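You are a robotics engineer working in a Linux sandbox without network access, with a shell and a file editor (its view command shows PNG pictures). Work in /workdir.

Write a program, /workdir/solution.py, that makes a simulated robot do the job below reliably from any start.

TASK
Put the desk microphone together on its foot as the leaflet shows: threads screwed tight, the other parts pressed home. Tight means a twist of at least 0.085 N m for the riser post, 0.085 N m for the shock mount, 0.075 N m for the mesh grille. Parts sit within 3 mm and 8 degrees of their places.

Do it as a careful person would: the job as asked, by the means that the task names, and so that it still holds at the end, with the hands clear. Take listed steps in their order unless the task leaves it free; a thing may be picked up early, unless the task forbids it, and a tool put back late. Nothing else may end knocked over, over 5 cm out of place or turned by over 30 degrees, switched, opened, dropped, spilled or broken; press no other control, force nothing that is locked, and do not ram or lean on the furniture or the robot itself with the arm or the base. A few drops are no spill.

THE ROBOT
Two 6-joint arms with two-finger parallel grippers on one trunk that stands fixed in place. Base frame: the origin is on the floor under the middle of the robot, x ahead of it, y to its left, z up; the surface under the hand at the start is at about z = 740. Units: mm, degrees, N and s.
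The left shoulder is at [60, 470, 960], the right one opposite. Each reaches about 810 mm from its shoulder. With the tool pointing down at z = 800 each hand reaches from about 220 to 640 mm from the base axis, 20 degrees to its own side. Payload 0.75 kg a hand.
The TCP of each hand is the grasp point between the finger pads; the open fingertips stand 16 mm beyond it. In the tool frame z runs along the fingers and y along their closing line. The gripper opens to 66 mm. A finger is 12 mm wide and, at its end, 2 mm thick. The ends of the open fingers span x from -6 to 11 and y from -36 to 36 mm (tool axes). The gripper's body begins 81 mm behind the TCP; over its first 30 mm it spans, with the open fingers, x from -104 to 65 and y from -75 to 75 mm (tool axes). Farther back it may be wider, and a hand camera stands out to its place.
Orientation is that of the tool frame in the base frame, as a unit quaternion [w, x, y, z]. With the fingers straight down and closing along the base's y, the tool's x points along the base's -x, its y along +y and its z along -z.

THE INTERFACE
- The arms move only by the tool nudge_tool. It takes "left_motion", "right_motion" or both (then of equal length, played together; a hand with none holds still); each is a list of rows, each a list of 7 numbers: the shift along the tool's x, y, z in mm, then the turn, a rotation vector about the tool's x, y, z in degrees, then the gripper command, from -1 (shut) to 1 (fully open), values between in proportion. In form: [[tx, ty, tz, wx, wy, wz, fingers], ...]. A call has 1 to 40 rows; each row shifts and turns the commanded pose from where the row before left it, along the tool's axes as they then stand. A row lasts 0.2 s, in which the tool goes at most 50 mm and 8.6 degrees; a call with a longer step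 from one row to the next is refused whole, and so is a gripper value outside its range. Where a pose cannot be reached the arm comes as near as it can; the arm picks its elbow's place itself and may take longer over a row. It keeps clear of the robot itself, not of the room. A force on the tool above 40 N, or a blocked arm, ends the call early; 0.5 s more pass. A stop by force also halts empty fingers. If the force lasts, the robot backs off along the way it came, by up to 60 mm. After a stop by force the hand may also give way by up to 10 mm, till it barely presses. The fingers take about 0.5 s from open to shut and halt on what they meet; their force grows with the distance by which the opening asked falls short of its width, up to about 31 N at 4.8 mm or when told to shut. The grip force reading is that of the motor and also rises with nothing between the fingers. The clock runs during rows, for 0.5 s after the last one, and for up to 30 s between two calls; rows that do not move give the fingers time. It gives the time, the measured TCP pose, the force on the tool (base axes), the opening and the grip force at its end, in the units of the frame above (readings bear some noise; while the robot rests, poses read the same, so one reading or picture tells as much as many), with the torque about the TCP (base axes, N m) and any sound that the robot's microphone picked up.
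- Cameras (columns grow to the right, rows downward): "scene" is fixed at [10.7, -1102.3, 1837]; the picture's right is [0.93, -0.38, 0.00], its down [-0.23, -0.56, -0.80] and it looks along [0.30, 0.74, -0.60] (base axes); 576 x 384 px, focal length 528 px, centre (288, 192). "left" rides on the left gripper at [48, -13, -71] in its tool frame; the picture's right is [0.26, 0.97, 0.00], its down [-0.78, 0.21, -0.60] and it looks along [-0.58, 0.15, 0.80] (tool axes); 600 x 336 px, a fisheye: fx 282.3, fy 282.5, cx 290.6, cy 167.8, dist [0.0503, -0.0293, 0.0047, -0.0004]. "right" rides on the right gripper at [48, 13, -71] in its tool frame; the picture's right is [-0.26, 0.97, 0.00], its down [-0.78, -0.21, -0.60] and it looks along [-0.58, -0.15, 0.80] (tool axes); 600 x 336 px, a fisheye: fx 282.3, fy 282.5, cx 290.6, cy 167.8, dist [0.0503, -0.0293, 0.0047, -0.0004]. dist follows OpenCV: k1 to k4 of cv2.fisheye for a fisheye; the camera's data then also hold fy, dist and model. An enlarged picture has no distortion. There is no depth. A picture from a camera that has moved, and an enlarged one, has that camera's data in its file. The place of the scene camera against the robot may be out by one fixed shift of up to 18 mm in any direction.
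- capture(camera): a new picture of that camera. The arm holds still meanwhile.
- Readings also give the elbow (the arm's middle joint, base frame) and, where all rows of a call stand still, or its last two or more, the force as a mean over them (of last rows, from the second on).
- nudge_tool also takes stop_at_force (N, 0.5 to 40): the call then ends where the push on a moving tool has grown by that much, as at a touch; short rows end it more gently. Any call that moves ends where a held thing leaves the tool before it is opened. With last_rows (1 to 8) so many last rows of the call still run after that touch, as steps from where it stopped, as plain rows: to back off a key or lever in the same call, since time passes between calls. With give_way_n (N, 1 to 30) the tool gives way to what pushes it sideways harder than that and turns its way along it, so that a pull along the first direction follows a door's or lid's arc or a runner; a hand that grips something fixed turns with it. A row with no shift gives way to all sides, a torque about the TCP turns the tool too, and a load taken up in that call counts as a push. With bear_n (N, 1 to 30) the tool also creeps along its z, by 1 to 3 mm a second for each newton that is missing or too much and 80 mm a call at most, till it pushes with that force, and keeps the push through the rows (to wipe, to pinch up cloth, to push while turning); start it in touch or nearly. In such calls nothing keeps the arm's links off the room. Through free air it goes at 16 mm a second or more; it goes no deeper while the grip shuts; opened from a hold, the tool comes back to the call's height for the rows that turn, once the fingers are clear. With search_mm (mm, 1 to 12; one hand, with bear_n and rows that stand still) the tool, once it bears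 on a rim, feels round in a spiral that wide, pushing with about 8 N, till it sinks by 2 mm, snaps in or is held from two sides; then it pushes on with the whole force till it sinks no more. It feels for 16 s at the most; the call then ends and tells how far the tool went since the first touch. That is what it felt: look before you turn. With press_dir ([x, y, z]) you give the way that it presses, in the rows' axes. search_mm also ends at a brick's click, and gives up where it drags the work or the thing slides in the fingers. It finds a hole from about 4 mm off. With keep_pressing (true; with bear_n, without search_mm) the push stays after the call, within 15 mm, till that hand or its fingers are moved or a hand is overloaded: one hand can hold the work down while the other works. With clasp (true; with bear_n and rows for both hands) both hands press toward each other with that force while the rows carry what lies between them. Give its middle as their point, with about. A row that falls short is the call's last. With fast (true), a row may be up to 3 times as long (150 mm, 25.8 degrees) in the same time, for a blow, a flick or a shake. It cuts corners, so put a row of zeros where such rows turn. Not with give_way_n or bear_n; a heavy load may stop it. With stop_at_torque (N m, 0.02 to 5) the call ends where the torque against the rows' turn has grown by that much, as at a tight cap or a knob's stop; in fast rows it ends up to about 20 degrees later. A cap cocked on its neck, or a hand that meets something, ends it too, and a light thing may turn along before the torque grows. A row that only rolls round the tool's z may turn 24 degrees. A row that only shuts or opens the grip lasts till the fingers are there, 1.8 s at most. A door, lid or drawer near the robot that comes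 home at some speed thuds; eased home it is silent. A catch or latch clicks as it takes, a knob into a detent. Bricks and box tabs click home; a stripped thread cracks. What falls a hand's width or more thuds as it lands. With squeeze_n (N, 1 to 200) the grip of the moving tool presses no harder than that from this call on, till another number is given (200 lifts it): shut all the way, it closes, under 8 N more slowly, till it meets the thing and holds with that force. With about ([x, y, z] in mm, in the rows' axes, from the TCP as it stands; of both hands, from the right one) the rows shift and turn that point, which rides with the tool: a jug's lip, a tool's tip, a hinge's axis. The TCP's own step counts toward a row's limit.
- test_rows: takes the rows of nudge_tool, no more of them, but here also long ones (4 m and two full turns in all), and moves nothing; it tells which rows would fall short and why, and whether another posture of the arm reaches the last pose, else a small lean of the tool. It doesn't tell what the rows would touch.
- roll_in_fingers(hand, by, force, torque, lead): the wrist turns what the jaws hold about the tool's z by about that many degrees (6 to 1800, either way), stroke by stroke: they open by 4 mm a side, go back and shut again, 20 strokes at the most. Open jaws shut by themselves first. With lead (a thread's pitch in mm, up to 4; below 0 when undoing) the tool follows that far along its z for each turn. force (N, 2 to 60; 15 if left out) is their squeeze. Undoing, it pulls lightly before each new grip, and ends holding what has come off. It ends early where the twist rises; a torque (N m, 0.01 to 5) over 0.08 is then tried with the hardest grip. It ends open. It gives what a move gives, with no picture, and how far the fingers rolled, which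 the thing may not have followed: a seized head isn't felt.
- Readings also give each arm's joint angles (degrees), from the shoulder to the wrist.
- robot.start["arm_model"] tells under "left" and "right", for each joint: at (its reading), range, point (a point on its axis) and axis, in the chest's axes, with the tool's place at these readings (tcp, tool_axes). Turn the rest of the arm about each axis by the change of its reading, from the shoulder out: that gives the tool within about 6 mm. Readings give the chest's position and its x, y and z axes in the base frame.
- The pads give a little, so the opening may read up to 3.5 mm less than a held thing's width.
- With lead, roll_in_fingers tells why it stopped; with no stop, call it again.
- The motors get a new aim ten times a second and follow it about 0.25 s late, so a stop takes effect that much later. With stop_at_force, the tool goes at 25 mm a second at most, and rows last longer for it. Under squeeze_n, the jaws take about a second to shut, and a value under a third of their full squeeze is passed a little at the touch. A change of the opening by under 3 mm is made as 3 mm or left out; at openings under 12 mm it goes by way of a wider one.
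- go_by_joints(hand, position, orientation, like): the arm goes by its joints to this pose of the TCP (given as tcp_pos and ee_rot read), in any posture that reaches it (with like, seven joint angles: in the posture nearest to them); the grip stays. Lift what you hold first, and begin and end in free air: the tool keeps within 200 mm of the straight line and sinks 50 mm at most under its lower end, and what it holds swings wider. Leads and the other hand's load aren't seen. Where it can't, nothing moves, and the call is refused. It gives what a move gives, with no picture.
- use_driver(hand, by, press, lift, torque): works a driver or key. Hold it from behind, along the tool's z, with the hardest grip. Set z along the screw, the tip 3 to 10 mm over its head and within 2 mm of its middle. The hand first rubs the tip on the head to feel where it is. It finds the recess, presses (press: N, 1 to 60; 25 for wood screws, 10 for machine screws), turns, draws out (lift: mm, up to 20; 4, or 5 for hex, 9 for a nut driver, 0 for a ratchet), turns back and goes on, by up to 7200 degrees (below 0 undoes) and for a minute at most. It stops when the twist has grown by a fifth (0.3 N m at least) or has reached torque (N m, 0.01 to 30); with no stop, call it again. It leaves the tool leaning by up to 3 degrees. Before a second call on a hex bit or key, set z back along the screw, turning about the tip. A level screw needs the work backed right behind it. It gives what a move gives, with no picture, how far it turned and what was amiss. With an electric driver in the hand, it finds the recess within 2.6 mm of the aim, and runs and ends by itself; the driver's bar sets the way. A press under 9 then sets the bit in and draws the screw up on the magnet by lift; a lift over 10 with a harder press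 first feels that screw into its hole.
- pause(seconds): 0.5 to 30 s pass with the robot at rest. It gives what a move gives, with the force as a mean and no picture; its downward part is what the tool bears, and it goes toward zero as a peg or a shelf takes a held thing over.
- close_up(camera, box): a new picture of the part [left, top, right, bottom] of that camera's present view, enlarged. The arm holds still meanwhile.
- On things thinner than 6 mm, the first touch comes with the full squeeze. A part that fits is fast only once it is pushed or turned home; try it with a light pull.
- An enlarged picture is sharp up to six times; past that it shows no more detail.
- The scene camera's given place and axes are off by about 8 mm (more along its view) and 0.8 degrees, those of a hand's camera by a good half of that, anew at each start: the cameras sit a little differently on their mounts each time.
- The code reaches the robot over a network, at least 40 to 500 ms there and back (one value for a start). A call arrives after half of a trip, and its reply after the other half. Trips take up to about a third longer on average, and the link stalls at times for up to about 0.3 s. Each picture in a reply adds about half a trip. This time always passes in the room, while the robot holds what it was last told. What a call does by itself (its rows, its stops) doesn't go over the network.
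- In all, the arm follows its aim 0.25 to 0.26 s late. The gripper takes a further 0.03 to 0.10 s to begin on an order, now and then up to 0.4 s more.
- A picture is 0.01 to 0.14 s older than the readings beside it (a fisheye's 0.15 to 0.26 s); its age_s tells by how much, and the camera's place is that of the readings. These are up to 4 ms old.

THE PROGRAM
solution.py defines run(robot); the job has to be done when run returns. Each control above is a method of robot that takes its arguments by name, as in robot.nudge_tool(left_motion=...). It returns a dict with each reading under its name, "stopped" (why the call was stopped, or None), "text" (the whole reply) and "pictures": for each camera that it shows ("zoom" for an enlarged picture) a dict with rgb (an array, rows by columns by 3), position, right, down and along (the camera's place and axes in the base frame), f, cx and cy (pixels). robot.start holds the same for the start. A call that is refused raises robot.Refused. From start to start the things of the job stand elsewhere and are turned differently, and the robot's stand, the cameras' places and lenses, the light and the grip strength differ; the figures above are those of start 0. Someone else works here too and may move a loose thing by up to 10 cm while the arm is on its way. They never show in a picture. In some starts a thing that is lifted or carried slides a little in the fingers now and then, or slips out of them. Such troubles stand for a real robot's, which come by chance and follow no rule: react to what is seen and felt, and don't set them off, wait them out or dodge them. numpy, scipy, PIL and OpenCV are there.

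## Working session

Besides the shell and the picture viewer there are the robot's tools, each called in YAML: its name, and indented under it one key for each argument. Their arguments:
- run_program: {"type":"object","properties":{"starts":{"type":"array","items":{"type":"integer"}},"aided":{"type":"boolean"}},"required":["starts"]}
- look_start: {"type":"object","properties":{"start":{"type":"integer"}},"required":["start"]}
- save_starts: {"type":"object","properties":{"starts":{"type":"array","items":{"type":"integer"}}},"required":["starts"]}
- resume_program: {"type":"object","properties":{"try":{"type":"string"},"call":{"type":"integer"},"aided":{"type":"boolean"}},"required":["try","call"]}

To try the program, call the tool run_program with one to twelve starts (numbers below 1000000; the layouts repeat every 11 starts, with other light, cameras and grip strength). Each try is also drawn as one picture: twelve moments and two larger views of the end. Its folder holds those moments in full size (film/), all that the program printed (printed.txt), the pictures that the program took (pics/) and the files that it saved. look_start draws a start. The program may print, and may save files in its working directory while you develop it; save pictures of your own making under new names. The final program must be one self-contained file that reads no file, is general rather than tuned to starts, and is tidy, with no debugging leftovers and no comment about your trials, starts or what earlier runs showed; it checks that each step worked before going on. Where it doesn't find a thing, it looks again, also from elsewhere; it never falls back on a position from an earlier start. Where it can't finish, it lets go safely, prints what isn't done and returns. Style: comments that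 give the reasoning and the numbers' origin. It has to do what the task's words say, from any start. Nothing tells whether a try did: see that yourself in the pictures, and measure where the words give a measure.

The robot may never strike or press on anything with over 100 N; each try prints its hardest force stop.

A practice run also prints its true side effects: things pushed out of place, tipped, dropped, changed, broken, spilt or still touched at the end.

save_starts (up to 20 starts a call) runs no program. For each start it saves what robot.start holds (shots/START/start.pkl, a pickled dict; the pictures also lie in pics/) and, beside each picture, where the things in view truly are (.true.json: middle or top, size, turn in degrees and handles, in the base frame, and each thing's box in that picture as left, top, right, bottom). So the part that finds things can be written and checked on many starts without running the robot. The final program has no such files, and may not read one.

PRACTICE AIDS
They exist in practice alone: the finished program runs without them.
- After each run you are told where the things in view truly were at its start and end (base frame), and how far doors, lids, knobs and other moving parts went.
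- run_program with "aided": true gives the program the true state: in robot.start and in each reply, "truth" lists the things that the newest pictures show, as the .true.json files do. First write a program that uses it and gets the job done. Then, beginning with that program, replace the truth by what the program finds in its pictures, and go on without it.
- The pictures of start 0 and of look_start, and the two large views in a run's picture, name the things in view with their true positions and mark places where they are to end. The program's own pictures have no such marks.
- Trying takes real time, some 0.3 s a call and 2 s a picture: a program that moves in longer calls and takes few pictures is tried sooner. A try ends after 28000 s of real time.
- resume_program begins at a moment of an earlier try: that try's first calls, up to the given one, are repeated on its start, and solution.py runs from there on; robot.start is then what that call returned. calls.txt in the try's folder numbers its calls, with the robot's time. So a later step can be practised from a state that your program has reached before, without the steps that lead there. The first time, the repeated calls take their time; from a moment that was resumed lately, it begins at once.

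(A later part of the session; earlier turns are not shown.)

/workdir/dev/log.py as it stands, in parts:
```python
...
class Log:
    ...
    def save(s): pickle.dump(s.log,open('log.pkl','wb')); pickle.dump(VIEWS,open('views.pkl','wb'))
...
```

View /workdir/runs/044_start89/film.png

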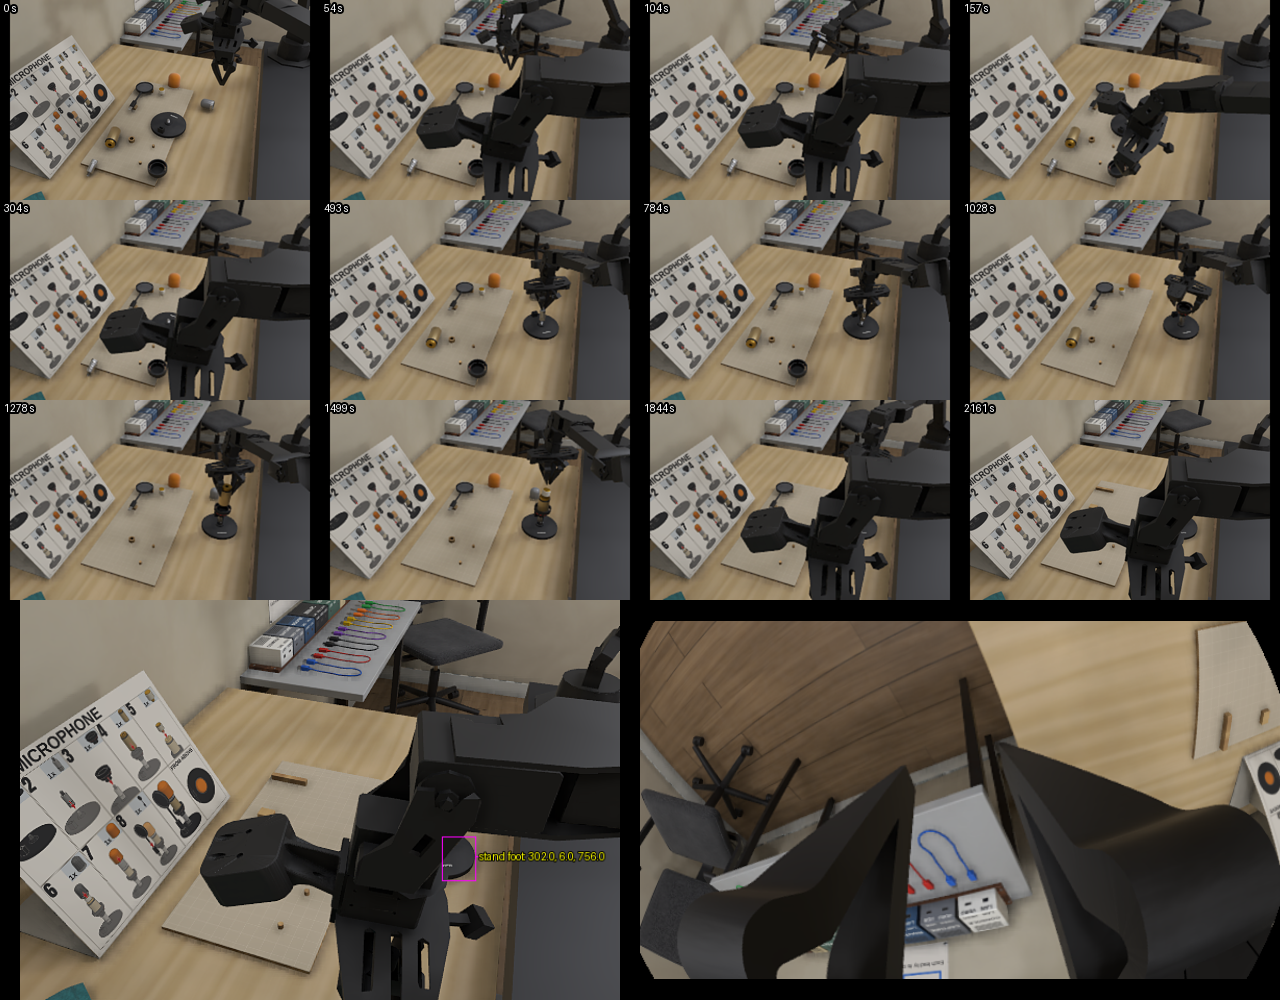

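```bash
cd /workdir; cat src/h_plan.py
```

```text
# ---------------------------------------------------------------------------------------------
# Room to move, and grasps
# ---------------------------------------------------------------------------------------------

# The hand behind the fingers as balls (x, y, z, radius) in the tool frame, from side views of it:
# the rail, the wrist, and the block on its back. The camera's ball is added for each hand.
HAND_BALLS = np.array([(x, y, -94, 15) for x in (-12, 16) for y in range(-62, 63, 31)]
                      + [(0, 0, -130, 36), (0, 0, -165, 36), (0, 0, -200, 38), (-50, 0, -118, 20), (-88, 0, -116, 33)], float)
# What stands on the board, in its frame: two pegs and a ring, and the pop filter's two rests.
FIXTURES = [Box((x - a, y - b, 0), (x + a, y + b, h), "wood")
            for x, y, a, b, h in [(-55, 112, 4, 4, 8), (-40, 185, 4, 4, 8), (25, 105, 10, 10, 13),
                                  (78, -57, 12, 10, 10), (78, -185, 12, 10, 13)]]
# The robot's platform ends at x = 175 and z = 835; the robot guards it by its uncorrected readings.
PLATFORM = Box((-400, -900, 0), (190, 900, 848), "black")
LEAFLET = BOARD_HALF[0] + 45       # it leans back from about this far behind the board's middle
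PAD = np.array([3.0, 0, 0])        # the pads' middle line lies beside the TCP
APPROACH = 60.0                    # how far back along the tool a grasp or a release begins and ends

# Threads need the hand straight above them, which it can be only within 600 mm of its shoulder.
# So the foot is slid to this place, where both hands can be; no loose part may lie near it.
HOME = np.array([300.0, 0, TABLE_Z])
ELBOW_ROOM = 105.0

# Where each part is held: the point on it, its width there, the fingers' opening on the way, and
# the sides from which they may come. The first one is the hold in which the part is fitted.
Hold = collections.namedtuple("Hold", "point width opening sides")
ROUND = range(0, 360, 10)
HOLDS = {"foot": [Hold([0, 50, 24], 20.4, 36, (90, 270)), Hold([0, 50, 24], 13.6, 30, (0, 180))],
         "riser": [Hold(27 * UP, 20, 36, ROUND), Hold(7 * UP, 20, 30, ROUND), Hold(46 * UP, 9.5, 20, ROUND)],
         "mount": [Hold(32 * UP, 58, OPEN, ROUND)],
         "body": [Hold(45 * UP, 38, 54, ROUND)] + [Hold(h * UP, 38, 48, ROUND) for h in (35, 50, 20)],
         "capsule": [Hold(20 * UP, 26, 42, ROUND)],
         "grille": [Hold(25 * UP, 40, 56, ROUND), Hold(25 * UP, 40, 50, ROUND)],
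         "foam": [Hold(32 * UP, 54, OPEN, ROUND)],
         "filter": [Hold(38 * UP, 14.8, 30, (90, 270))] + [Hold(h * UP, 7, 20, ROUND) for h in (100, 75)]}
Plan = collections.namedtuple("Plan", "cost arm pose q hold")


class Bench:
    """What stands where, and how much room that leaves."""

    def __init__(self, board):
        self.board = board
        self.shapes, self.poses = dict(SHAPES), {}
        self.stack = []                    # the parts on the foot, home or not; they count as one shape with it

    def restack(self, names):
        self.stack, self.shapes["foot"] = names, stack_of(names)

    def seat(self, name):
        return compose(self.poses["foot"], (JOINTS[name].seat, np.eye(3)))

    def on_board(self, points):
        return (points - self.board[0]) @ self.board[1]

    def ground(self, points):
        return np.where(np.all(np.abs(self.on_board(points)[..., :2]) < BOARD_HALF, -1), BOARD_Z, TABLE_Z)

    def middle(self, name):
        return self.poses[name][0] + self.poses[name][1] @ self.shapes[name].middle

    def bed(self, points, name):
        """The height of what a part would lie on at some points: one that fell may be on the foot."""
        if name == "foot" or "foot" not in self.poses:
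            return self.ground(points)
        p = self.poses["foot"][0]
        return np.where(norm((points - p)[..., :2]) < DISC[0], p[2] + DISC[1], self.ground(points))

    def covered(self, view, but, nearer_than=np.inf, disc=True):
        """The pixels of a view that the other parts take up, with or without the foot's flat disc."""
        mask = np.zeros_like(view.hidden)
        for name, pose in self.poses.items():
            if but not in [name] + self.stack * (name == "foot") and norm(self.middle(name) - view.pose[0]) < nearer_than:
                mask |= view.cover(self.shapes[name].lumps[name == "foot" and not disc:], pose)
        return cv2.dilate(mask, np.ones((7, 7))) > 0

    def clutter(self, points, but=()):
        """How far points are from the nearest thing other than the table and the board."""
        local = self.on_board(points)
        found = [PLATFORM.distance(points), np.maximum(LEAFLET - local[:, 0], points[:, 2] - 1020)]
        found += [fixture.distance(local) for fixture in FIXTURES]
        for name, (p, R) in self.poses.items():
            if name not in but and norm(points - self.middle(name)).min() < self.shapes[name].radius + 130:
                found.append(self.shapes[name].distance((points - p) @ R))
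        return np.min(found, 0)

    def room(self, arm, q, opening, held=None, but=()):
        """The least gap round the fingers and what they hold, and round the rest of the arm, which is
        modelled more coarsely and has to keep 6 mm more."""
        (p, R), joints, _ = arm.chain(q)
        small = np.reshape(fingers(opening), (-1, 3))
        if held:
            small = np.vstack([small, SHAPES[held[0]].hull @ held[1][1].T + held[1][0]])
        balls = np.vstack([HAND_BALLS, [54, 15 * arm.sign, -79, 14]])
        points = np.vstack([np.vstack([small, balls[:, :3]]) @ R.T + p, spaced(joints[2], joints[3], 50)])
        radii = np.r_[np.zeros(len(small)), balls[:, 3] + 6, np.full(6, 46.0)]
        return (np.minimum(self.clutter(points, but), points[:, 2] - self.ground(points)) - radii).min()

    def route(self, arm, goal):
        """Postures that lead to a goal with 25 mm of room (failing that, less), or near its ends as much
        as they have. Where the direct way is blocked, the arm is raised, or first drawn clear as well."""
        room = functools.cache(lambda q: self.room(arm, np.array(q), max(arm.width, arm.opening), arm.held))

        @functools.cache
        def free(a, b, wanted):
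            least = min(room(a) - 2, room(b) - 2, wanted)
            return least > min(room(tuple(arm.q)), room(tuple(goal)), wanted) - 4 and all(
                room(tuple(q)) > least for q in np.linspace(a, b, 25)[1:-1])

        def ways_out(q):
            pose = arm.forward(q)
            inward = np.clip(420 - pose[0][0], -50, 50) * X      # between the robot's platform and the leaflet
            drawn = [arm.posture(end) for end in (backed(pose, 70), shifted(pose, 70 * UP), shifted(pose, 70 * UP + inward))]
            for rank, first in enumerate([[q]] + [[q, other] for other in drawn if other is not None]):
                for lift in (0, 10, 22, 40):
                    yield lift + 30 * rank, first + [first[-1] - lift * np.eye(6)[1]] * (lift > 0)

        ways = sorted(itertools.product(ways_out(arm.q), ways_out(goal)), key=lambda way: way[0][0] + way[1][0])
        for wanted, ((_, out), (_, back)) in itertools.product((25, 12, 2), ways):
            stops = [tuple(q) for q in out + back[::-1]]
            if all(free(a, b, wanted) for a, b in zip(stops, stops[1:])):
                return stops
        raise Trouble(f"there is no free way for the {arm.side} arm")

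    def travel(self, arm, goal):
        """Follows the route at up to 30 mm and 7 degrees a row, slower at both ends."""
        if arm.aim_guessed:
            arm.relax()
        stops = self.route(arm, goal)
        fine = np.vstack([np.linspace(a, b, 20) for a, b in zip(stops, stops[1:])])
        poses = [arm.forward(q) for q in fine]
        steps = [max(norm(b[0] - a[0]) / 30, norm(turn_of(a[1].T @ b[1])) / 7) for a, b in zip(poses, poses[1:])]
        way = np.r_[0, np.maximum(steps, np.abs(np.diff(fine, axis=0)).max(1) / 9).cumsum()]
        speeds = np.r_[0.3, 0.6, np.ones(int(way[-1])), 0.6, 0.3]
        marks = speeds.cumsum() / speeds.sum() * way[-1]
        arm.follow(np.stack([np.interp(marks, way, joint) for joint in fine.T], 1), rest=2)

    def in_the_way(self, point, radius):
        """Whether a thing there crowds the foot at its home, or blocks its way to it."""
        apart = norm((np.linspace(self.poses["foot"][0], HOME, 30) - point)[:, :2])
        return apart[-1] < ELBOW_ROOM + radius or apart.argmin() > 0 and apart.min() < SHAPES["foot"].radius + radius + 10


def awkwardness(q):
    """A cost of a posture: a stretched elbow and a straight or twisted wrist make it less exact."""
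    return max(0, 40 - q[2]) / 12 + max(0, 30 - q[4]) / 8 + (q[3] / 90) ** 2 + (q[5] / 170) ** 4 + (q[5] / 200) ** 2


def backed(pose, by):
    """The pose drawn back along its own z."""
    return shifted(pose, -by * pose[1][:, 2])


def hold_pose(point, slant, side, flip, depth):
    """The tool's pose in a part's frame. The tool comes slanted from the part's top toward one of
    its sides; the point lies between the pads at a depth beyond the TCP."""
    R = about_z(side) @ about_y(slant) @ TOOL_DOWN @ about_z(180 * flip)
    return point - R @ (PAD + depth * UP), R


def grasps(bench, arms, name, slants, holds, chance, deepest=4):
    """Ways to take a part where it lies, the best first. Chance shuffles ways that are about as good.
    Depth is how far beyond the TCP the part lies; at 16 it would be at the very fingertips."""
    found = []
    for arm, (rank, hold), slant, flip in itertools.product(arms, enumerate(holds), slants, (0, 1)):
        for side in hold.sides:
            pose = compose(bench.poses[name], hold_pose(hold.point, slant, side, flip, 12))
            q = arm.posture(pose, spare=8) if pose[1][2, 2] < -0.45 else None
            if q is not None:
                # A closing line that isn't level makes one finger touch first and roll the part.
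                cost = awkwardness(q) + 6 * abs(pose[1][2, 1]) + 2 * (1 + pose[1][2, 2]) + rank + chance()
                found += [(cost + 0.15 * (depth - deepest), depth, len(found), arm, hold, (slant, side, flip))
                          for depth in range(deepest, 13, 2)]
    found.sort(key=lambda way: way[0])
    for least in (0.5, -1.5):      # where nothing else will do, a fingertip may just brush the table
        given = set()
        for cost, depth, number, arm, hold, angles in found:
            pose = compose(bench.poses[name], hold_pose(hold.point, *angles, depth))
            q = arm.posture(pose, spare=8)
            if number in given or q is None or bench.room(arm, q, hold.opening) < least:
                continue
            back, up = (arm.line(end, step=12, start=q) for end in (backed(pose, APPROACH), shifted(pose, 40 * UP)))
            if back and up and all(bench.room(arm, other, hold.opening) > least for other in back):
                given.add(number)
                yield Plan(cost, arm, pose, q, hold)


def free_spots(bench, arm, name, chance):
    """Flat places on the board or the table with room round them, the best for this arm first."""
    spots = np.array([[x, y, 0.0] for x in range(260, 560, 15) for y in range(-330, 331, 15)])
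    spots[:, 2] = bench.ground(spots)
    to_edge = np.abs(Box([*-BOARD_HALF, -999], [*BOARD_HALF, 999], "").distance(bench.on_board(spots)))
    room = bench.clutter(spots + 8 * UP, but=[name])
    reach = norm((spots - arm.shoulder)[:, :2])
    cost = np.abs(reach - 420) / 100 + np.maximum(0, 130 - room) / 25 + np.maximum(0, 330 - spots[:, 0]) / 40
    cost += [chance() for _ in spots]
    found = []
    for i in np.argsort(cost):
        if (room[i] > 50 and to_edge[i] > 35 and abs(reach[i] - 410) < 130 and not bench.in_the_way(spots[i], 55)
                and all(norm(spots[i] - other) > 55 for other in found)):
            found.append(spots[i])
    return found[:5]


def standing(spots):
    return [(rank / 2, (spot, about_z(yaw))) for rank, spot in enumerate(spots) for yaw in range(0, 360, 10)]


def lying(bench, arm, name, held, spots, anyhow):
    """Poses of a held part on its side, the better the easier it then is to take it so that it can be
    stood up: slanted from its top, with the block on the hand's back toward that top. Where it has to be
    put down anyhow, it may also be set on one end and left to tip over."""
    shape, point = SHAPES[name], HOLDS[name][0].point
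    below = held[1][2] * ([1, 1, 0] if shape.round else Y)      # the tool as upright as may be; the hoop flat
    found = []
    for tilt in (0, 10, -10, 25, -25, 50, -50) if anyhow else (0,):
        flat = about_y(tilt) @ frame(X, UP) @ frame(UP, -below).T
        low = ((shape.hull - point) @ flat.T)[:, 2].min()
        for (rank, spot), yaw in itertools.product(enumerate(spots), range(0, 360, 15)):
            R = about_z(yaw) @ flat
            pose = spot - low * UP - R @ point, R
            q = arm.posture((spot - low * UP, about_z(yaw) @ about_y(33) @ TOOL_DOWN), spare=20)
            points = shape.hull @ R.T + pose[0]
            if (anyhow or q is not None) and np.all(bench.ground(points) == spot[2]) and bench.clutter(points, but=[name]).min() > 20:
                cost = rank / 2 + abs(tilt) / 4 + (5 if q is None else awkwardness(q))
                # Fingers on the filter's thin stem reach below it; it is then let go a little above the table.
                found += [(cost + gap, shifted(pose, gap * UP)) for gap in ((0, 4, 8, 12) if anyhow or not shape.round else (0,))]
    return found


def placings(bench, arm, name, held, hold, poses, least=0.5):
    """Ways to put a held part into one of some poses, each with a cost of its own; the best first."""
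    found = []
    for cost, pose in poses:
        pose = compose(pose, inverse(held))
        q = arm.posture(pose, spare=8)
        if q is not None:
            found.append(Plan(cost + awkwardness(q), arm, pose, q, hold))
    for plan in sorted(found, key=lambda plan: plan.cost):
        if bench.room(arm, plan.q, hold.opening, but=[name]) > least:
            paths = [arm.line(end, start=plan.q) for end in (shifted(plan.pose, 40 * UP), backed(plan.pose, APPROACH))]
            if all(paths) and all(bench.room(arm, q, hold.opening, but=[name]) > 0.5 for q in paths[0] + paths[1]):
                yield plan


def nudges(bench, arms, name, opening, chance):
    """Ways to push a part into the open with the fingertips, the best first: the arm, and the tool's
    poses before and after. The tips come down 10 mm behind the part, and move it by 40."""
    (p, R), middle = bench.poses[name], bench.middle(name)
    points = SHAPES[name].hull @ R.T + p
    upper = points[points[:, 2] > middle[2]]      # the rest touches what it lies on
    found = []
    for way in around(1, 0, np.radians(range(0, 360, 20))):
        now, *then = (bench.clutter(upper + far * way, but=[name]).min() for far in (0, 10, 25, 40))
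        if min(then) > min(now, 2) - 1:
            end = middle + 40 * way
            cost = abs(end[0] - 420) / 60 - min(bench.clutter(end[None] + 15 * UP, but=[name])[0], 40) / 8
            behind = (middle + way * (((points - middle) @ way).min() - 10)) * [1, 1, 0]
            for arm, height, slant, side, flip in itertools.product(arms, (6, 16), (0, 20, 40, 55), ROUND[::3], (0, 1)):
                pose = hold_pose(behind + (points[:, 2].min() + height) * UP, slant, side, flip, FINGER[0, 0])
                q = arm.posture(pose, spare=8)
                if q is not None:
                    found.append((cost + awkwardness(q) + height / 10 + chance(), arm, q, pose, shifted(pose, 50 * way)))
    for _, arm, q, start, end in sorted(found, key=lambda way: way[0]):
        if bench.room(arm, q, opening) > 2:
            down, along = (arm.line(goal, step=10, start=q) for goal in (backed(start, APPROACH), end))
            up = along and arm.line(backed(end, APPROACH), step=10, start=along[-1])
            if (down and up and all(bench.room(arm, other, opening) > 2 for other in down)
                    and all(bench.room(arm, other, opening, but=[name]) > 2 for other in along + up)):
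                yield arm, start, end


def slides(bench, plan, spin):
    """Joint paths that slide the foot toward its home in a grasp while turning it by all or some of
    a spin, as far as the arm can follow; each with how much of the work it gets done."""
    p, R = start = bench.poses["foot"]
    grip = compose(inverse(start), plan.pose)
    lean = turn_of(swing(R[:, 2], UP))
    rim = around(SHAPES["foot"].radius, 0, np.linspace(0, 2 * np.pi, 36))
    for degrees in (spin, spin / 2, 0):
        work = norm(HOME - p) / 12 + abs(degrees) / 5      # in rows of 12 mm or 5 degrees
        poses = []
        for k in np.arange(1, int(work) + 3) / (int(work) + 2):
            at = p + k * (HOME - p)
            at[2] = TABLE_Z + (BOARD_Z - TABLE_Z) * np.sqrt(np.mean(bench.ground(at + rim) == BOARD_Z))      # over the edge
            poses.append(compose((at, about_z(k * degrees) @ turn(min(1, 3 * k) * lean) @ R), grip))
        path = plan.arm.along(poses, plan.q)
        while path and not plan.arm.line(backed(plan.arm.forward(path[-1]), APPROACH), start=path[-1]):
            path.pop()
        if path:
            yield work * len(path) / len(poses), path


def viewpoints(bench, arm, at, distance, slope, chance):
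    """Postures from which the hand's camera sees a point, with the way it looks; the best first.
    Slope is how far from straight down it should look."""
    sight = arm.mount[1] @ unit([0, -0.3, 1])      # toward the picture's top, clear of the fingers
    found = []
    for tilt, side, roll in itertools.product((15, 35, 50, 62), range(0, 360, 20), (-60, 0, 60)):
        look = about_z(side) @ about_y(tilt) @ -UP
        R = about_z(bearing(at - arm.shoulder) + roll) @ TOOL_DOWN
        R = swing(R @ sight, look) @ R
        q = arm.posture((at - look * distance - R @ arm.mount[0], R), spare=8)
        if q is not None:
            found.append((awkwardness(q) + abs(tilt - slope) / 25 + np.abs(q - arm.q).max() / 150 + chance(), q, look))
    for _, q, look in sorted(found, key=lambda item: item[0]):
        if bench.room(arm, q, arm.width, arm.held) > 20:
            yield q, look
```

```bash
cd /workdir; ls runs/044_start89; ls runs/044_start89/pics | grep png | tail -12; cat runs/044_start89/printed.txt | tail -20; ls runs/044_start89/film
```

```text
calls.txt
film
film.png
pics
printed.txt
solution.py
878_zoom.png
885_zoom.png
888_zoom.png
890_zoom.png
892_zoom.png
905_zoom.png
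908_zoom.png
920_zoom.png
922_zoom.png
924_zoom.png
937_zoom.png
939_zoom.png
Setback: the left arm was stopped: stopped in row 20 (left hand): the force on the tool passed its limit at 40 N (the readings are from after the stop); the commanded pose is now the measured one.
Setback: the left arm was stopped: stopped in row 6 (left hand): the force on the tool passed its limit at 49 N (the readings are from after the stop); the commanded pose is now the measured one.
Setback: the left arm was stopped: stopped in row 2 (left hand): the force on the tool passed its limit at 41 N (the readings are from after the stop); the commanded pose is now the measured one.
The microphone is put together.
00_0s.png
01_54s.png
02_104s.png
03_157s.png
04_304s.png
05_493s.png
06_784s.png
07_1028s.png
08_1278s.png
09_1499s.png
10_1844s.png
11_2161s.png
```

```bash
cd /workdir; cat src/j_job.py
```

```text
# ---------------------------------------------------------------------------------------------
# Handling the parts
# ---------------------------------------------------------------------------------------------

class Hands(Eyes):
    """Takes parts, and puts them down where and how they are easier to take."""

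    hold = None                        # the hold in which the working hand has its part

    def reach_for(self, name, plan):
        """Goes to a planned grasp with open fingers, and corrects it by a last look on the way."""
        bench, arm, hold = self.bench, plan.arm, plan.hold
        self.use(arm)
        self.hold, arm.opening = hold, hold.opening
        say("take", name, arm.side, plan.q, round(plan.cost, 1), hold.point)  #D
        bench.travel(arm, arm.posture(backed(plan.pose, APPROACH)))
        place = lambda: bench.poses[name][0] + bench.poses[name][1] @ hold.point
        planned = place()
        self.confirm(name, [self.look(name, planned, min(SHAPES[name].radius + 15, 55))])
        goal = shifted(plan.pose, place() - planned)
        arm.move(backed(goal, 25), step=10)
        arm.settle(backed(goal, 25), within=1.2)
        arm.move(goal, step=5, free=False)
        say("  at", goal[0] - arm.pose[0], arm.force)  #D
        if norm(goal[0] - arm.pose[0]) > 8:
            raise Trouble(f"the fingers don't get round the {name}")

    def shut(self, name, squeeze=200):
        arm = self.arm
        if name == "foam":
            # Half a newton flattens it by 3.5 mm, and any flatter it won't go over the grille. As it yields
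            # the robot is apt to stop, taking it for lost; that ends once the fingers have opened to it.
            for flattened in (7, 7, 3.5, 3.5, 3.5):
                try:
                    arm.grip(self.hold.width - flattened, squeeze_n=200)
                except Trouble:
                    say("  yield stop", flattened, arm.width)  #D
                    arm.relax()
            return
        width = arm.grip(0, squeeze_n=squeeze)
        say("  width", width)  #D
        if not -5 < width - self.hold.width < 3:      # the pads give by 3.5 mm
            raise Trouble(f"the fingers shut to {width} mm on the {name}")

    def close_on(self, name, plan):
        """Grasps a part, and returns its pose in the tool frame."""
        self.reach_for(name, plan)
        self.shut(name)
        plan.arm.events = ""
        # Shutting has centred the part and turned it square to the closing line.
        p, R = compose(inverse(plan.arm.pose), self.bench.poses[name])
        square = swing(R[:, 2], R[:, 2] * [1, 0, 1]) @ R
        return (p + R @ plan.hold.point) * [1, 0, 1] - square @ plan.hold.point, square

    def take(self, name, plan):
        bench, arm = self.bench, plan.arm
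        arm.held = name, self.close_on(name, plan)
        del bench.poses[name]
        if name in bench.stack:
            bench.restack(bench.stack[:-1])
        arm.move(shifted(arm.pose, 38 * UP), step=6, free=False)

    def let_go(self):
        """Opens the fingers and draws the hand back."""
        arm = self.arm
        if arm.held:
            self.bench.poses[arm.held[0]], arm.held = compose(arm.pose, arm.held[1]), None
        arm.grip(self.hold.opening, squeeze_n=200)
        arm.move(backed(arm.pose, APPROACH - 8), step=8)

    def bring_over(self, poses, height):
        """Carries the held part to a height above the best of some poses, and looks how it lies in the
        fingers by then. Returns the tool's pose that puts it there, and whether the look worked."""
        arm = self.arm
        for first in (True, False):
            # A part never lies in the fingers quite as planned; that may use up some of the arm's margin.
            plan = next((plan for least in (0.5, -2.5)
                         for plan in placings(self.bench, arm, *arm.held, self.hold, poses(arm.held[1]), least)), None)
            above = plan and arm.posture(shifted(plan.pose, height * UP))
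            if above is None:
                raise Trouble(f"the {arm.held[0]} can't be brought to its place as it is held")
            self.bench.travel(arm, above)
            if first:
                seen = self.look_in_hand(self.hold.point)
        return plan.pose, seen

    def put(self, poses):
        arm = self.arm
        goal, _ = self.bring_over(poses, 35)
        arm.move(shifted(goal, 8 * UP), step=8)
        arm.settle(shifted(goal, 8 * UP), arm.held[1][0], within=2)
        for height in (2, -1):
            arm.move(shifted(goal, height * UP), step=2.5, free=False)
            if arm.force[2] > 12:      # more than the joints' friction makes
                break
        say("put", arm.held[0], arm.q, goal[0] - arm.pose[0], arm.force)  #D
        self.let_go()

    def places(self, arm, name, upright, anyhow=False):
        """What gives the poses in which to put down a part, from how it is held."""
        spots = free_spots(self.bench, arm, name, self.chance)
        return lambda held: standing(spots) if upright else lying(self.bench, arm, name, held, spots, anyhow)

    def draw_near(self, name, plan):
        """At the very end of the reach just the fingertips get round a part, which is no hold to carry
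        it by. It is drawn nearer along the table first. Tells whether that was needed and could be done."""
        bench, arm = self.bench, plan.arm
        held = compose(inverse(plan.pose), bench.poses[name])
        toward = (arm.shoulder - plan.pose[0]) * [1, 1, 0]
        if norm(toward) < 660 or (held[0] + held[1] @ plan.hold.point)[2] < 9:
            return False
        for aside in (0, 25, -25):
            way = 65 * about_z(aside) @ unit(toward)
            path = arm.line(shifted(plan.pose, way + 6 * UP), step=8, start=arm.posture(shifted(plan.pose, 6 * UP)))
            if path and all(bench.room(arm, q, plan.hold.opening, (name, held), but=[name]) > 3.5 for q in path):
                held = self.close_on(name, plan)
                try:
                    arm.move(shifted(arm.pose, way), step=5, free=False)
                    say("  drawn", arm.q, arm.force, arm.width, truth(self, name))  #D
                    arm.relax()
                finally:
                    bench.poses[name] = compose(arm.pose, held)
                self.let_go()
                return True
        return False

    def nudge(self, name):
        """Pushes a part out of a corner in which the fingers can't get round it."""
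        bench, opening = self.bench, 6
        arm, start, end = next(nudges(bench, self.arms, name, opening, self.chance), (None,) * 3)
        if arm is None:
            raise Trouble(f"there is no way to take the {name}")
        say("nudge", name, arm.side, start[0], end[0] - start[0], start[1][:, 2])  #D
        self.use(arm)
        self.hold, arm.opening = None, opening
        bench.travel(arm, arm.posture(backed(start, APPROACH)))
        arm.move(backed(start, 25), step=10)
        arm.settle(backed(start, 25), within=1.2)
        arm.move(start, step=5, free=False)
        arm.move(end, step=3, free=False)
        bench.poses[name] = shifted(bench.poses[name], 0.8 * (end[0] - start[0]))
        arm.move(backed(end, APPROACH), step=8)

    def shift(self, name):
        """Stands a part up within easy reach. Where no grasp allows that, lays it so that one will."""
        bench = self.bench
        options = [(True, (0, 15, 30, 42, 48, 52, 55, 58, 62))] if SHAPES[name].round else []
        arms = self.arms if SHAPES[name].round else [self.nearest_arm(bench.middle(name))]
        for upright, slants in options + [(False, range(40, 141, 10))]:
            places = {arm: self.places(arm, name, upright) for arm in arms}
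            for plan in itertools.islice(grasps(bench, arms, name, slants, HOLDS[name], self.chance, deepest=-2), 40):
                if SHAPES[name].round and self.draw_near(name, plan):
                    return
                held = compose(inverse(plan.pose), bench.poses[name])
                if any(placings(bench, plan.arm, name, held, plan.hold, places[plan.arm](held))):
                    self.take(name, plan)
                    return self.put(places[plan.arm])
        self.nudge(name)

    def slide_foot(self, spin):
        """Slides the foot by its socket as far toward its home as one grasp allows; it is too heavy to
        lift. Tells whether there was such a grasp."""
        bench = self.bench
        plans = itertools.islice(grasps(bench, self.arms, "foot", (0, 15, 30, 45, 55), HOLDS["foot"], self.chance), 24)
        ways = [(plan.cost + max(map(awkwardness, path)) - done, plan, path) for plan in plans for done, path in slides(bench, plan, spin)]
        for _, plan, path in sorted(ways, key=lambda way: way[0]):
            arm = plan.arm
            if all(bench.room(arm, q, plan.hold.opening, but=["foot"]) > 3 for q in path):
                held = self.close_on("foot", plan)
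                try:
                    arm.follow(path, free=False, push=6 * unit((HOME - bench.poses["foot"][0]) * [1, 1, 0]))
                    say("  slid", len(path), arm.forward(path[-1])[0] - arm.pose[0], path[-1] - arm.q, arm.force, arm.width)  #D
                    arm.relax()
                finally:
                    bench.poses["foot"] = compose(arm.pose, held)
                self.let_go()
                return True
        return False

    def off_seat(self, name):
        """Where a part, held or not, is from its seat."""
        arm = self.arm
        return (compose(arm.pose, arm.held[1]) if arm.held else self.bench.poses[name])[0] - self.bench.seat(name)[0]

    def leave_on_stack(self, name):
        """From now on the part counts as on the microphone, whatever the fingers do."""
        bench = self.bench
        bench.poses[name] = shifted(bench.seat(name), np.clip(self.off_seat(name)[2], 0, JOINTS[name].entry) * UP)
        bench.restack(bench.stack + [name])
        self.arm.held = None

    def lift(self, height):
        """Lifts the held part as far as the arm can; tells whether it came free."""
        arm = self.arm
        goals = [shifted(arm.pose, share * height * UP) for share in (1, 0.6, 0.3)]
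        try:
            arm.move(next(filter(arm.line, goals), arm.pose), step=5, free=False)
        except Trouble:
            if "force" not in arm.events:
                raise
            return False
        return True

    def recover(self):
        """After a setback: puts down what is still held, and brings the hand into free air."""
        arm, bench = self.arm, self.bench
        arm.relax()
        if bench is None:
            return
        if arm.held:
            name = arm.held[0]
            dropped, arm.events = arm.width < 3 or "left the tool" in arm.events, ""
            if name == "foam":      # neither tells of so light a hold
                dropped = not self.look_in_hand(self.hold.point)
            if not dropped and self.lift(50):
                self.look_in_hand(self.hold.point)
                for upright in (SHAPES[name].round, False):
                    places = self.places(arm, name, upright, anyhow=True)
                    if any(placings(bench, arm, *arm.held, self.hold, places(arm.held[1]))):
                        return self.put(places)
                raise Trouble(f"there is no place for the {name}")
            # A part that is dropped, or caught, is looked for below the hand first.
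            if name == list(JOINTS)[len(bench.stack)] and norm(self.off_seat(name)[:2]) < 15:
                self.leave_on_stack(name)
            else:
                p = arm.pose[0] * [1, 1, 0]
                bench.poses[name], arm.held = (p + bench.ground(p) * UP, np.eye(3)), None
        if self.hold and arm.opening < self.hold.opening:      # the fingers may have shut on something wider
            arm.grip(max(self.hold.opening, arm.width + 10), squeeze_n=200)
        if bench.room(arm, arm.q, arm.width) < 20:
            for away in (backed(arm.pose, 50), backed(arm.pose, 25), shifted(arm.pose, 30 * UP)):
                if arm.line(away):
                    arm.move(away, step=8)
                    break


# ---------------------------------------------------------------------------------------------
# Putting the microphone together
# ---------------------------------------------------------------------------------------------

TIGHT = 0.11                       # N m: the 0.085 asked for, and a margin for the reading's noise
FIRM = 33.0                        # N as read: push fits take up to 30, and the robot stops at 40
FINGERTIPS = {"body": 20, "capsule": 8, "foam": 10}      # openings at which both tips bear on a part's top
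ASKEW = 7.0                        # degrees: the task allows 8
RIGHTED = {"capsule": 15, "foam": 90}      # a push on top rights these from so many degrees
MAX_SETBACKS = 8                   # for one part


class Job(Hands):
    def __init__(self, robot):
        super().__init__(robot)
        self.fitted = []
        self.felt = set()                  # parts that were felt to be tight, or heard to snap home

    def seats(self, name):
        p, R = self.bench.seat(name)
        return standing([p]) if SHAPES[name].round else [(0, (p, frame(UP, side * R[:, 1]))) for side in (1, -1)]

    def bring_foot(self, name):
        """Clears the way, and slides the foot home with its socket toward the arm that will bring the
        filter: that hand comes from outside, slanted, and has to pass the robot's platform, which it
        can from 40 to 90 degrees aside. Tightening turns the foot some 10 degrees clockwise."""
        bench = self.bench
        bare = not bench.stack
        for _ in range(8):
            self.study("foot")
            if "filter" in bench.stack:
                return
            p, R = bench.poses["foot"]
            spin = (10 * bare - 62 * self.nearest_arm(bench.middle("filter")).sign - bearing(R[:, 1]) + 180) % 360 - 180
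            if norm(p - HOME) < (20 if bare else 30) and abs(spin) < (14 if bare else 22 if name == "filter" else 180):
                return
            blocks = lambda other: other != "foot" and bench.in_the_way(bench.middle(other), min(SHAPES[other].radius, 40))
            for other in list(filter(blocks, bench.poses)):
                self.study(other)
                if blocks(other):
                    self.shift(other)
            if not self.slide_foot(spin):
                break
        if norm(bench.poses["foot"][0] - HOME) > 120:      # nearer than that, one hand at least can still work on it
            raise Trouble("the foot doesn't get to its place")

    def fitting_grasp(self, name):
        """A grasp in which a part can be put on and fastened, or None."""
        slants = (0,) if SHAPES[name].round else (54, 58, 62, 66)
        for plan in itertools.islice(grasps(self.bench, self.arms, name, slants, HOLDS[name][:1], self.chance), 20):
            held = compose(inverse(plan.pose), self.bench.poses[name])
            if any(placings(self.bench, plan.arm, name, held, plan.hold, self.seats(name))):
                return plan

    def fetch(self, name):
        for _ in range(6):
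            self.study(name)
            plan = self.fitting_grasp(name)
            if plan:
                return self.take(name, plan)
            self.shift(name)
        raise Trouble(f"the {name} can't be brought to lie well")

    def line_up(self, name):
        """Brings the held part right over what takes it. Returns the tool's pose with the part at its seat."""
        bench, arm, (seat, entry) = self.bench, self.arm, JOINTS[name]
        top = bench.shapes["foot"].height - seat[2] if SHAPES[name].round else entry
        goal, seen = self.bring_over(lambda _: self.seats(name), top + 18)
        if not seen or SHAPES[name].round and angle_between(goal[1][:, 2], -UP) > 14:
            raise Trouble(f"the {name} doesn't lie in the fingers as it should")
        # The target is measured in nearly the posture of the fitting, so that the arm's errors cancel,
        # and past the held part and the fingers: from both sides, and from a little behind.
        views = []
        for x, y in (-10, 55), (-10, -55), (-15, 0):
            for share in (1, 0.5):
                q = arm.posture(shifted(goal, (top + 28) * UP + goal[1] @ [x, y, 0] * share))
                if q is not None and bench.room(arm, q, arm.width, arm.held) > 8:
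                    bench.travel(arm, q)
                    views.append(self.look("foot", bench.seat(name)[0] + (top - 18) * UP, 45))
                    break
        self.confirm("foot", views, doubt=(4, 4, 0.8, 0.3, 0.3, 2))
        bottom = arm.held[1][0]
        goal = shifted(goal, bench.seat(name)[0] - goal[0] - goal[1] @ bottom)
        for height in sorted({top + 14, top + 4, entry + 4}, reverse=True):
            arm.move(shifted(goal, height * UP), step=5)
            if height < top + 14:
                arm.settle(shifted(goal, height * UP), bottom, within=0.8)
                say("  hover", height, self.off_seat(name) - height * UP, arm.q)  #D
        return goal

    def sunk(self, name, by):
        """Whether the held part has gone so far into what takes it. The hand alone doesn't tell: it
        also sinks if the part gives way in the fingers, or slips off to one side."""
        seen = self.look_in_hand(self.hold.point)
        status(self, "  sunk?", name)  #D
        off = self.off_seat(name)
        return seen and -3 < off[2] < JOINTS[name].entry - by and norm(off[:2]) < 6

    def insert(self, name):
        """Sets the held part on what takes it, so far that it stays there."""
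        arm, entry = self.arm, JOINTS[name].entry
        for _ in range(3):
            goal = self.line_up(name)
            save_state(self, "hover_" + name, goal=goal)  #D
            arm.move(shifted(goal, (entry - (16 if name == "foam" else 9)) * UP), step=2, free=False)
            status(self, "  down", name)  #D
            if name == "foam" or self.sunk(name, 4):      # the grille's dome guides the foam; heights are known to 2 mm
                break
            arm.feel_for_hole()
            status(self, "  searched", name)  #D
            # The grille can't fall off the capsule, and turning makes it drop into its thread.
            if self.sunk(name, -3 if name == "grille" else 2.2) or not self.lift(24):
                break      # what holds it so firmly that it can't be lifted has taken it
        else:
            raise Trouble(f"the {name} doesn't go on")
        # On a stud, the rubbing may swing a part in the fingers; the hand turns it upright about its lower end.
        p, R = compose(arm.pose, arm.held[1])
        if name in ("riser", "mount") and angle_between(R[:, 2], UP) > ASKEW:
            arm.move(compose((p - 3 * UP, swing(R[:, 2], UP) @ R), inverse(arm.held[1])), step=2, free=False)
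            status(self, "  righted", name)  #D
        self.leave_on_stack(name)

    def push(self, name, way, hardest):
        """Pushes straight down, harder each time that the hand stops, till the part snaps home,
        the hand has gone all the way, or the push is as hard as it may be."""
        arm = self.arm
        p, R = arm.pose
        force = 4
        while "snap" not in arm.events and force < hardest + 14:      # the arm yields more than its aim allows for
            gone = p[2] - arm.pose[0][2]
            try:
                arm.move((p - (gone + np.clip(way - gone, 3, 10)) * UP, R), step=2, free=False, push=-force * UP, rest=2)
            except Trouble:
                break
            status(self, f"  press {force} {way - p[2] + arm.pose[0][2]:.1f}", name)  #D
            if arm.force[2] > hardest - 3 or p[2] - arm.pose[0][2] > way + 6:
                break
            force += 5 * (p[2] - arm.pose[0][2] - gone < 2.5)
        arm.relax()
        if "snap" in arm.events:
            self.felt.add(name)

    def press(self, name):
        """Presses the held part home. One that the fingertips can reach on top is not forced in the
        grip, where it may be cocked."""
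        if name != "foam":      # its grip is too light for a push
            self.push(name, self.off_seat(name)[2], 24 if name in FINGERTIPS else FIRM)
        self.let_go()

    def press_on_top(self, name):
        """Presses a part home with the fingertips, which leaves it free to right itself."""
        bench, opening = self.bench, FINGERTIPS[name]
        tips = lambda side: hold_pose(bench.poses[name][0] + SHAPES[name].height * UP, 0, side, 0, FINGER[0, 0])
        ways = [(awkwardness(q) + self.chance(), arm, tips(side)) for arm in self.arms for side in ROUND
                for q in [arm.posture(backed(tips(side), 30), spare=8)] if q is not None and arm.posture(tips(side)) is not None]
        if not ways:
            raise Trouble(f"the top of the {name} is out of reach")
        _, arm, goal = min(ways, key=lambda way: way[0])
        self.use(arm)
        self.hold, arm.opening, arm.events = None, opening, ""
        bench.travel(arm, arm.posture(backed(goal, 30)))
        self.confirm(name, [self.look(name, goal[0] - 25 * UP, 45)], doubt=(3, 3, 1.5, 1, 1, 1))
        goal = shifted(goal, bench.poses[name][0] + SHAPES[name].height * UP - goal[0] - goal[1] @ (PAD + FINGER[0, 0] * UP))
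        arm.move(backed(goal, 6), step=6)
        arm.settle(backed(goal, 6), PAD + FINGER[0, 0] * UP)
        self.push(name, 6 + self.off_seat(name)[2], FIRM)
        arm.move(backed(goal, 30), step=8)

    def over(self, name):
        """The tool's pose straight over a part on the stack, with the fingers round it."""
        R = frame(-UP, self.arm.pose[1][:, 1])
        return self.bench.poses[name][0] + self.hold.point - R @ (PAD + 4 * UP), R

    def stroke(self, name, degrees):
        """Turns a threaded part in a new grip. Returns the twist that it is left with."""
        arm, hold, bench = self.arm, self.hold, self.bench
        if arm.aim_guessed:
            arm.relax()
        arm.twist(PAD, -degrees / 2 - arm.sign * arm.q[5])
        self.confirm(name, [self.look(name, arm.pose[0] + 15 * arm.pose[1][:, 2], 45)], doubt=(2, 2, 1.5, 1, 1, 1))
        bench.poses["foot"] = shifted(bench.poses["foot"], self.off_seat(name) * [1, 1, 0])      # each stroke drags it a little
        arm.settle(self.over(name), PAD)
        point = arm.pose[1].T @ (bench.poses[name][0] - arm.pose[0]) * [1, 0, 0]
        self.shut(name, THREADS[name] if degrees > 0 else 200)
        arm.wait(2)
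        held = compose(inverse(arm.pose), bench.poses[name])
        q0 = arm.q[5]  #D
        try:
            arm.twist(point, degrees, push=5, lead=PITCH, stop_at_torque=0.1 if degrees > 0 else 1)
            stopped = False
        except Trouble:
            stopped = True
        bench.poses[name] = compose(arm.pose, held)[0], bench.poses["foot"][1]
        status(self, f"  stroke {abs(arm.q[5] - q0):.0f} {stopped} {point[0]:.1f}", name)  #D
        if not stopped:
            arm.grip(hold.opening, squeeze_n=200)
            return 0.0
        # The stop lets the wrist spring back, so a plain short turn follows. What the torque
        # reading drops by as the fingers open is the twist that the part was left with.
        arm.twist(point, 18, push=5)
        arm.wait(3)
        twisted = arm.torque
        arm.grip(hold.opening, squeeze_n=200)
        arm.wait(2)
        say("  twist", round(arm.torque - twisted, 3), truth(self, name))  #D
        return arm.torque - twisted

    def screw(self, name):
        """Turns the part in strokes till it twists the wrist back."""
        arm = self.arm
        arm.relax()
        arm.grip(self.hold.opening, squeeze_n=200)
        if angle_between(arm.pose[1][:, 2], -UP) > 5:      # the part had swung in the fingers
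            arm.move(self.over(name), step=5)
        for _ in range(10):
            if self.stroke(name, 270) > TIGHT:
                if self.off_seat(name)[2] < 3:
                    self.felt.add(name)
                    return self.let_go()
                self.stroke(name, -270)      # tight but high: the thread has started askew
        raise Trouble(f"the {name} doesn't get tight")

    def put_on(self, name):
        self.insert(name)
        self.screw(name) if name in THREADS else self.press(name)

    def fasten_again(self, name):
        """Presses or turns a part that is not home once more. One that is cocked would only jam,
        so it is taken off and put on anew."""
        cocked = name not in self.felt and angle_between(self.bench.poses[name][1][:, 2], UP) > RIGHTED.get(name, ASKEW)
        plan = self.fitting_grasp(name) if cocked or name not in FINGERTIPS else None
        if plan is None and name in FINGERTIPS:
            self.press_on_top(name)
        elif plan is None:
            raise Trouble(f"the {name} can't be taken again")
        elif cocked:
            self.take(name, plan)
            self.put_on(name)
        elif name in THREADS:
            self.reach_for(name, plan)
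            self.screw(name)
        else:
            self.close_on(name, plan)
            self.press(name)

    def sits(self, name):
        """Looks from two sides whether the part on the stack is at its seat."""
        bench, shape, entry = self.bench, SHAPES[name], JOINTS[name].entry
        views = self.views(name, bench.seat(name)[0] + 20 * UP, 190, 65, slope=58)
        for doubt in (6, 2):
            foot, _ = fit_pose(bench.shapes["foot"], bench.poses["foot"], views, (doubt, doubt, 1, 0.3, 0.3, 2))
            bench.poses["foot"] = foot
        seat, R = bench.seat(name)
        fits = [fit_pose(shape, (seat + rise * UP, R), views, (2, 2, 4, 3, 3, 3)) for rise in range(0, int(entry) + 1, 4)]
        if shape.round:      # it may be stuck askew, the higher the more it leans
            fits += [fit_pose(shape, (seat + share * entry * UP, about_z(side) @ about_y(lean)), views, (3, 3, 4, 6, 6, 6))
                     for side in range(0, 360, 40) for lean, share in ((13, 0.4), (25, 0.5), (36, 0.85))]
        pose, support = max(fits, key=lambda fit: fit[1])
        # The bare stack has edges that mimic the next part's, but not its colours. Support and likeness add up to more
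        # than 1 for a part that is there, and to 0.8 at most for one that isn't. Nothing mimics the filter.
        clues = [view.clues for view in views]
        like = likeness_at(shape, pose, clues, [clue.usable for clue in clues]) if shape.round else 1.0
        say("check", name, round(support, 2), pose[0] - seat, round(angle_between(pose[1][:, 2], R[:, 2]), 1), "foot", foot[0], truth(self, name), truth(self, "foot"), round(like, 2))  #D
        if support < CONVINCING or support + like < 0.92:
            if self.setbacks:      # the foot has just been found anew, so it is the part that has gone
                bench.restack(bench.stack[:-1])
                self.felt.discard(name)
                bench.poses[name] = foot[0] + 80 * X, np.eye(3)
            raise Trouble(f"the {name} is not to be seen on the microphone")
        miss, upright = pose[0] - seat, angle_between(pose[1][:, 2], R[:, 2]) < ASKEW
        bench.poses[name] = pose if name in FINGERTIPS or shape.round and not upright else (pose[0], R)
        # The task allows 3 mm. Sideways a part has no play, so that only tells a wrong fit.
        return abs(miss[2]) < 2.4 and norm(miss[:2]) < 4 and upright

    def fit(self, name):
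        bench = self.bench
        if name in bench.stack:
            bench.poses.pop(name, None)      # it goes where the foot goes
        if self.setbacks in (3, 6):      # by now one part may have been taken for another
            self.find_loose_parts(self.overview())
        if self.setbacks or not bench.stack or name == "filter":
            self.bring_foot(name)
        save_state(self, "begin_" + name)  #D
        if name not in bench.stack:
            self.fetch(name)
            self.put_on(name)
        # A snap may go unheard, so a part that has had two firm pushes more is judged by sight alone.
        for pushes in range(3):
            if self.sits(name) and (name in self.felt or pushes == 2):
                del bench.poses[name]
                return self.fitted.append(name)
            if pushes < 2:
                self.fasten_again(name)
        raise Trouble(f"the {name} is not home")

    def persist(self, step, *arguments):
        """Tries a step till it works; after each setback the hand is first brought to safety."""
        for self.setbacks in range(MAX_SETBACKS + 1):
            try:
                if self.setbacks:
                    self.recover()
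                return step(*arguments)
            except (Trouble, self.robot.Refused, ValueError) as trouble:      # the last: a fit had nothing to go on
                print(f"Setback: {trouble}.")
                say("TROUBLE", trouble, traceback.format_exc() * isinstance(trouble, ValueError))  #D
        raise Trouble("too many setbacks")

    def park(self):
        if self.bench:
            self.bench.travel(self.arm, PARKED)

    def assemble(self):
        for name in JOINTS:
            self.persist(self.fit, name)


def run(robot):
    job = Job(robot)
    with contextlib.suppress(Trouble):
        job.persist(job.set_up)
        job.assemble()
    with contextlib.suppress(Trouble):
        job.persist(job.recover)
        job.persist(job.park)
    missing = [name for name in JOINTS if name not in job.fitted]
    print(f"Not done: {', '.join(missing)}." if missing else "The microphone is put together.")
```

```bash
cd /workdir; python3 -c "
from PIL import Image
import glob
fs=['920','922','924','937','939']
ims=[Image.open(f'runs/044_start89/pics/{f}_zoom.png').convert('RGB') for f in fs]
ims=[i.resize((400,int(400*i.height/i.width))) for i in ims]
W=Image.new('RGB',(1200,2*max(i.height for i in ims)))
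for k,i in enumerate(ims): W.paste(i,((k%3)*400,(k//3)*max(j.height for j in ims)))
W.save('/tmp/m89.png')"
```

```text
(no output)
```

View /tmp/m89.png

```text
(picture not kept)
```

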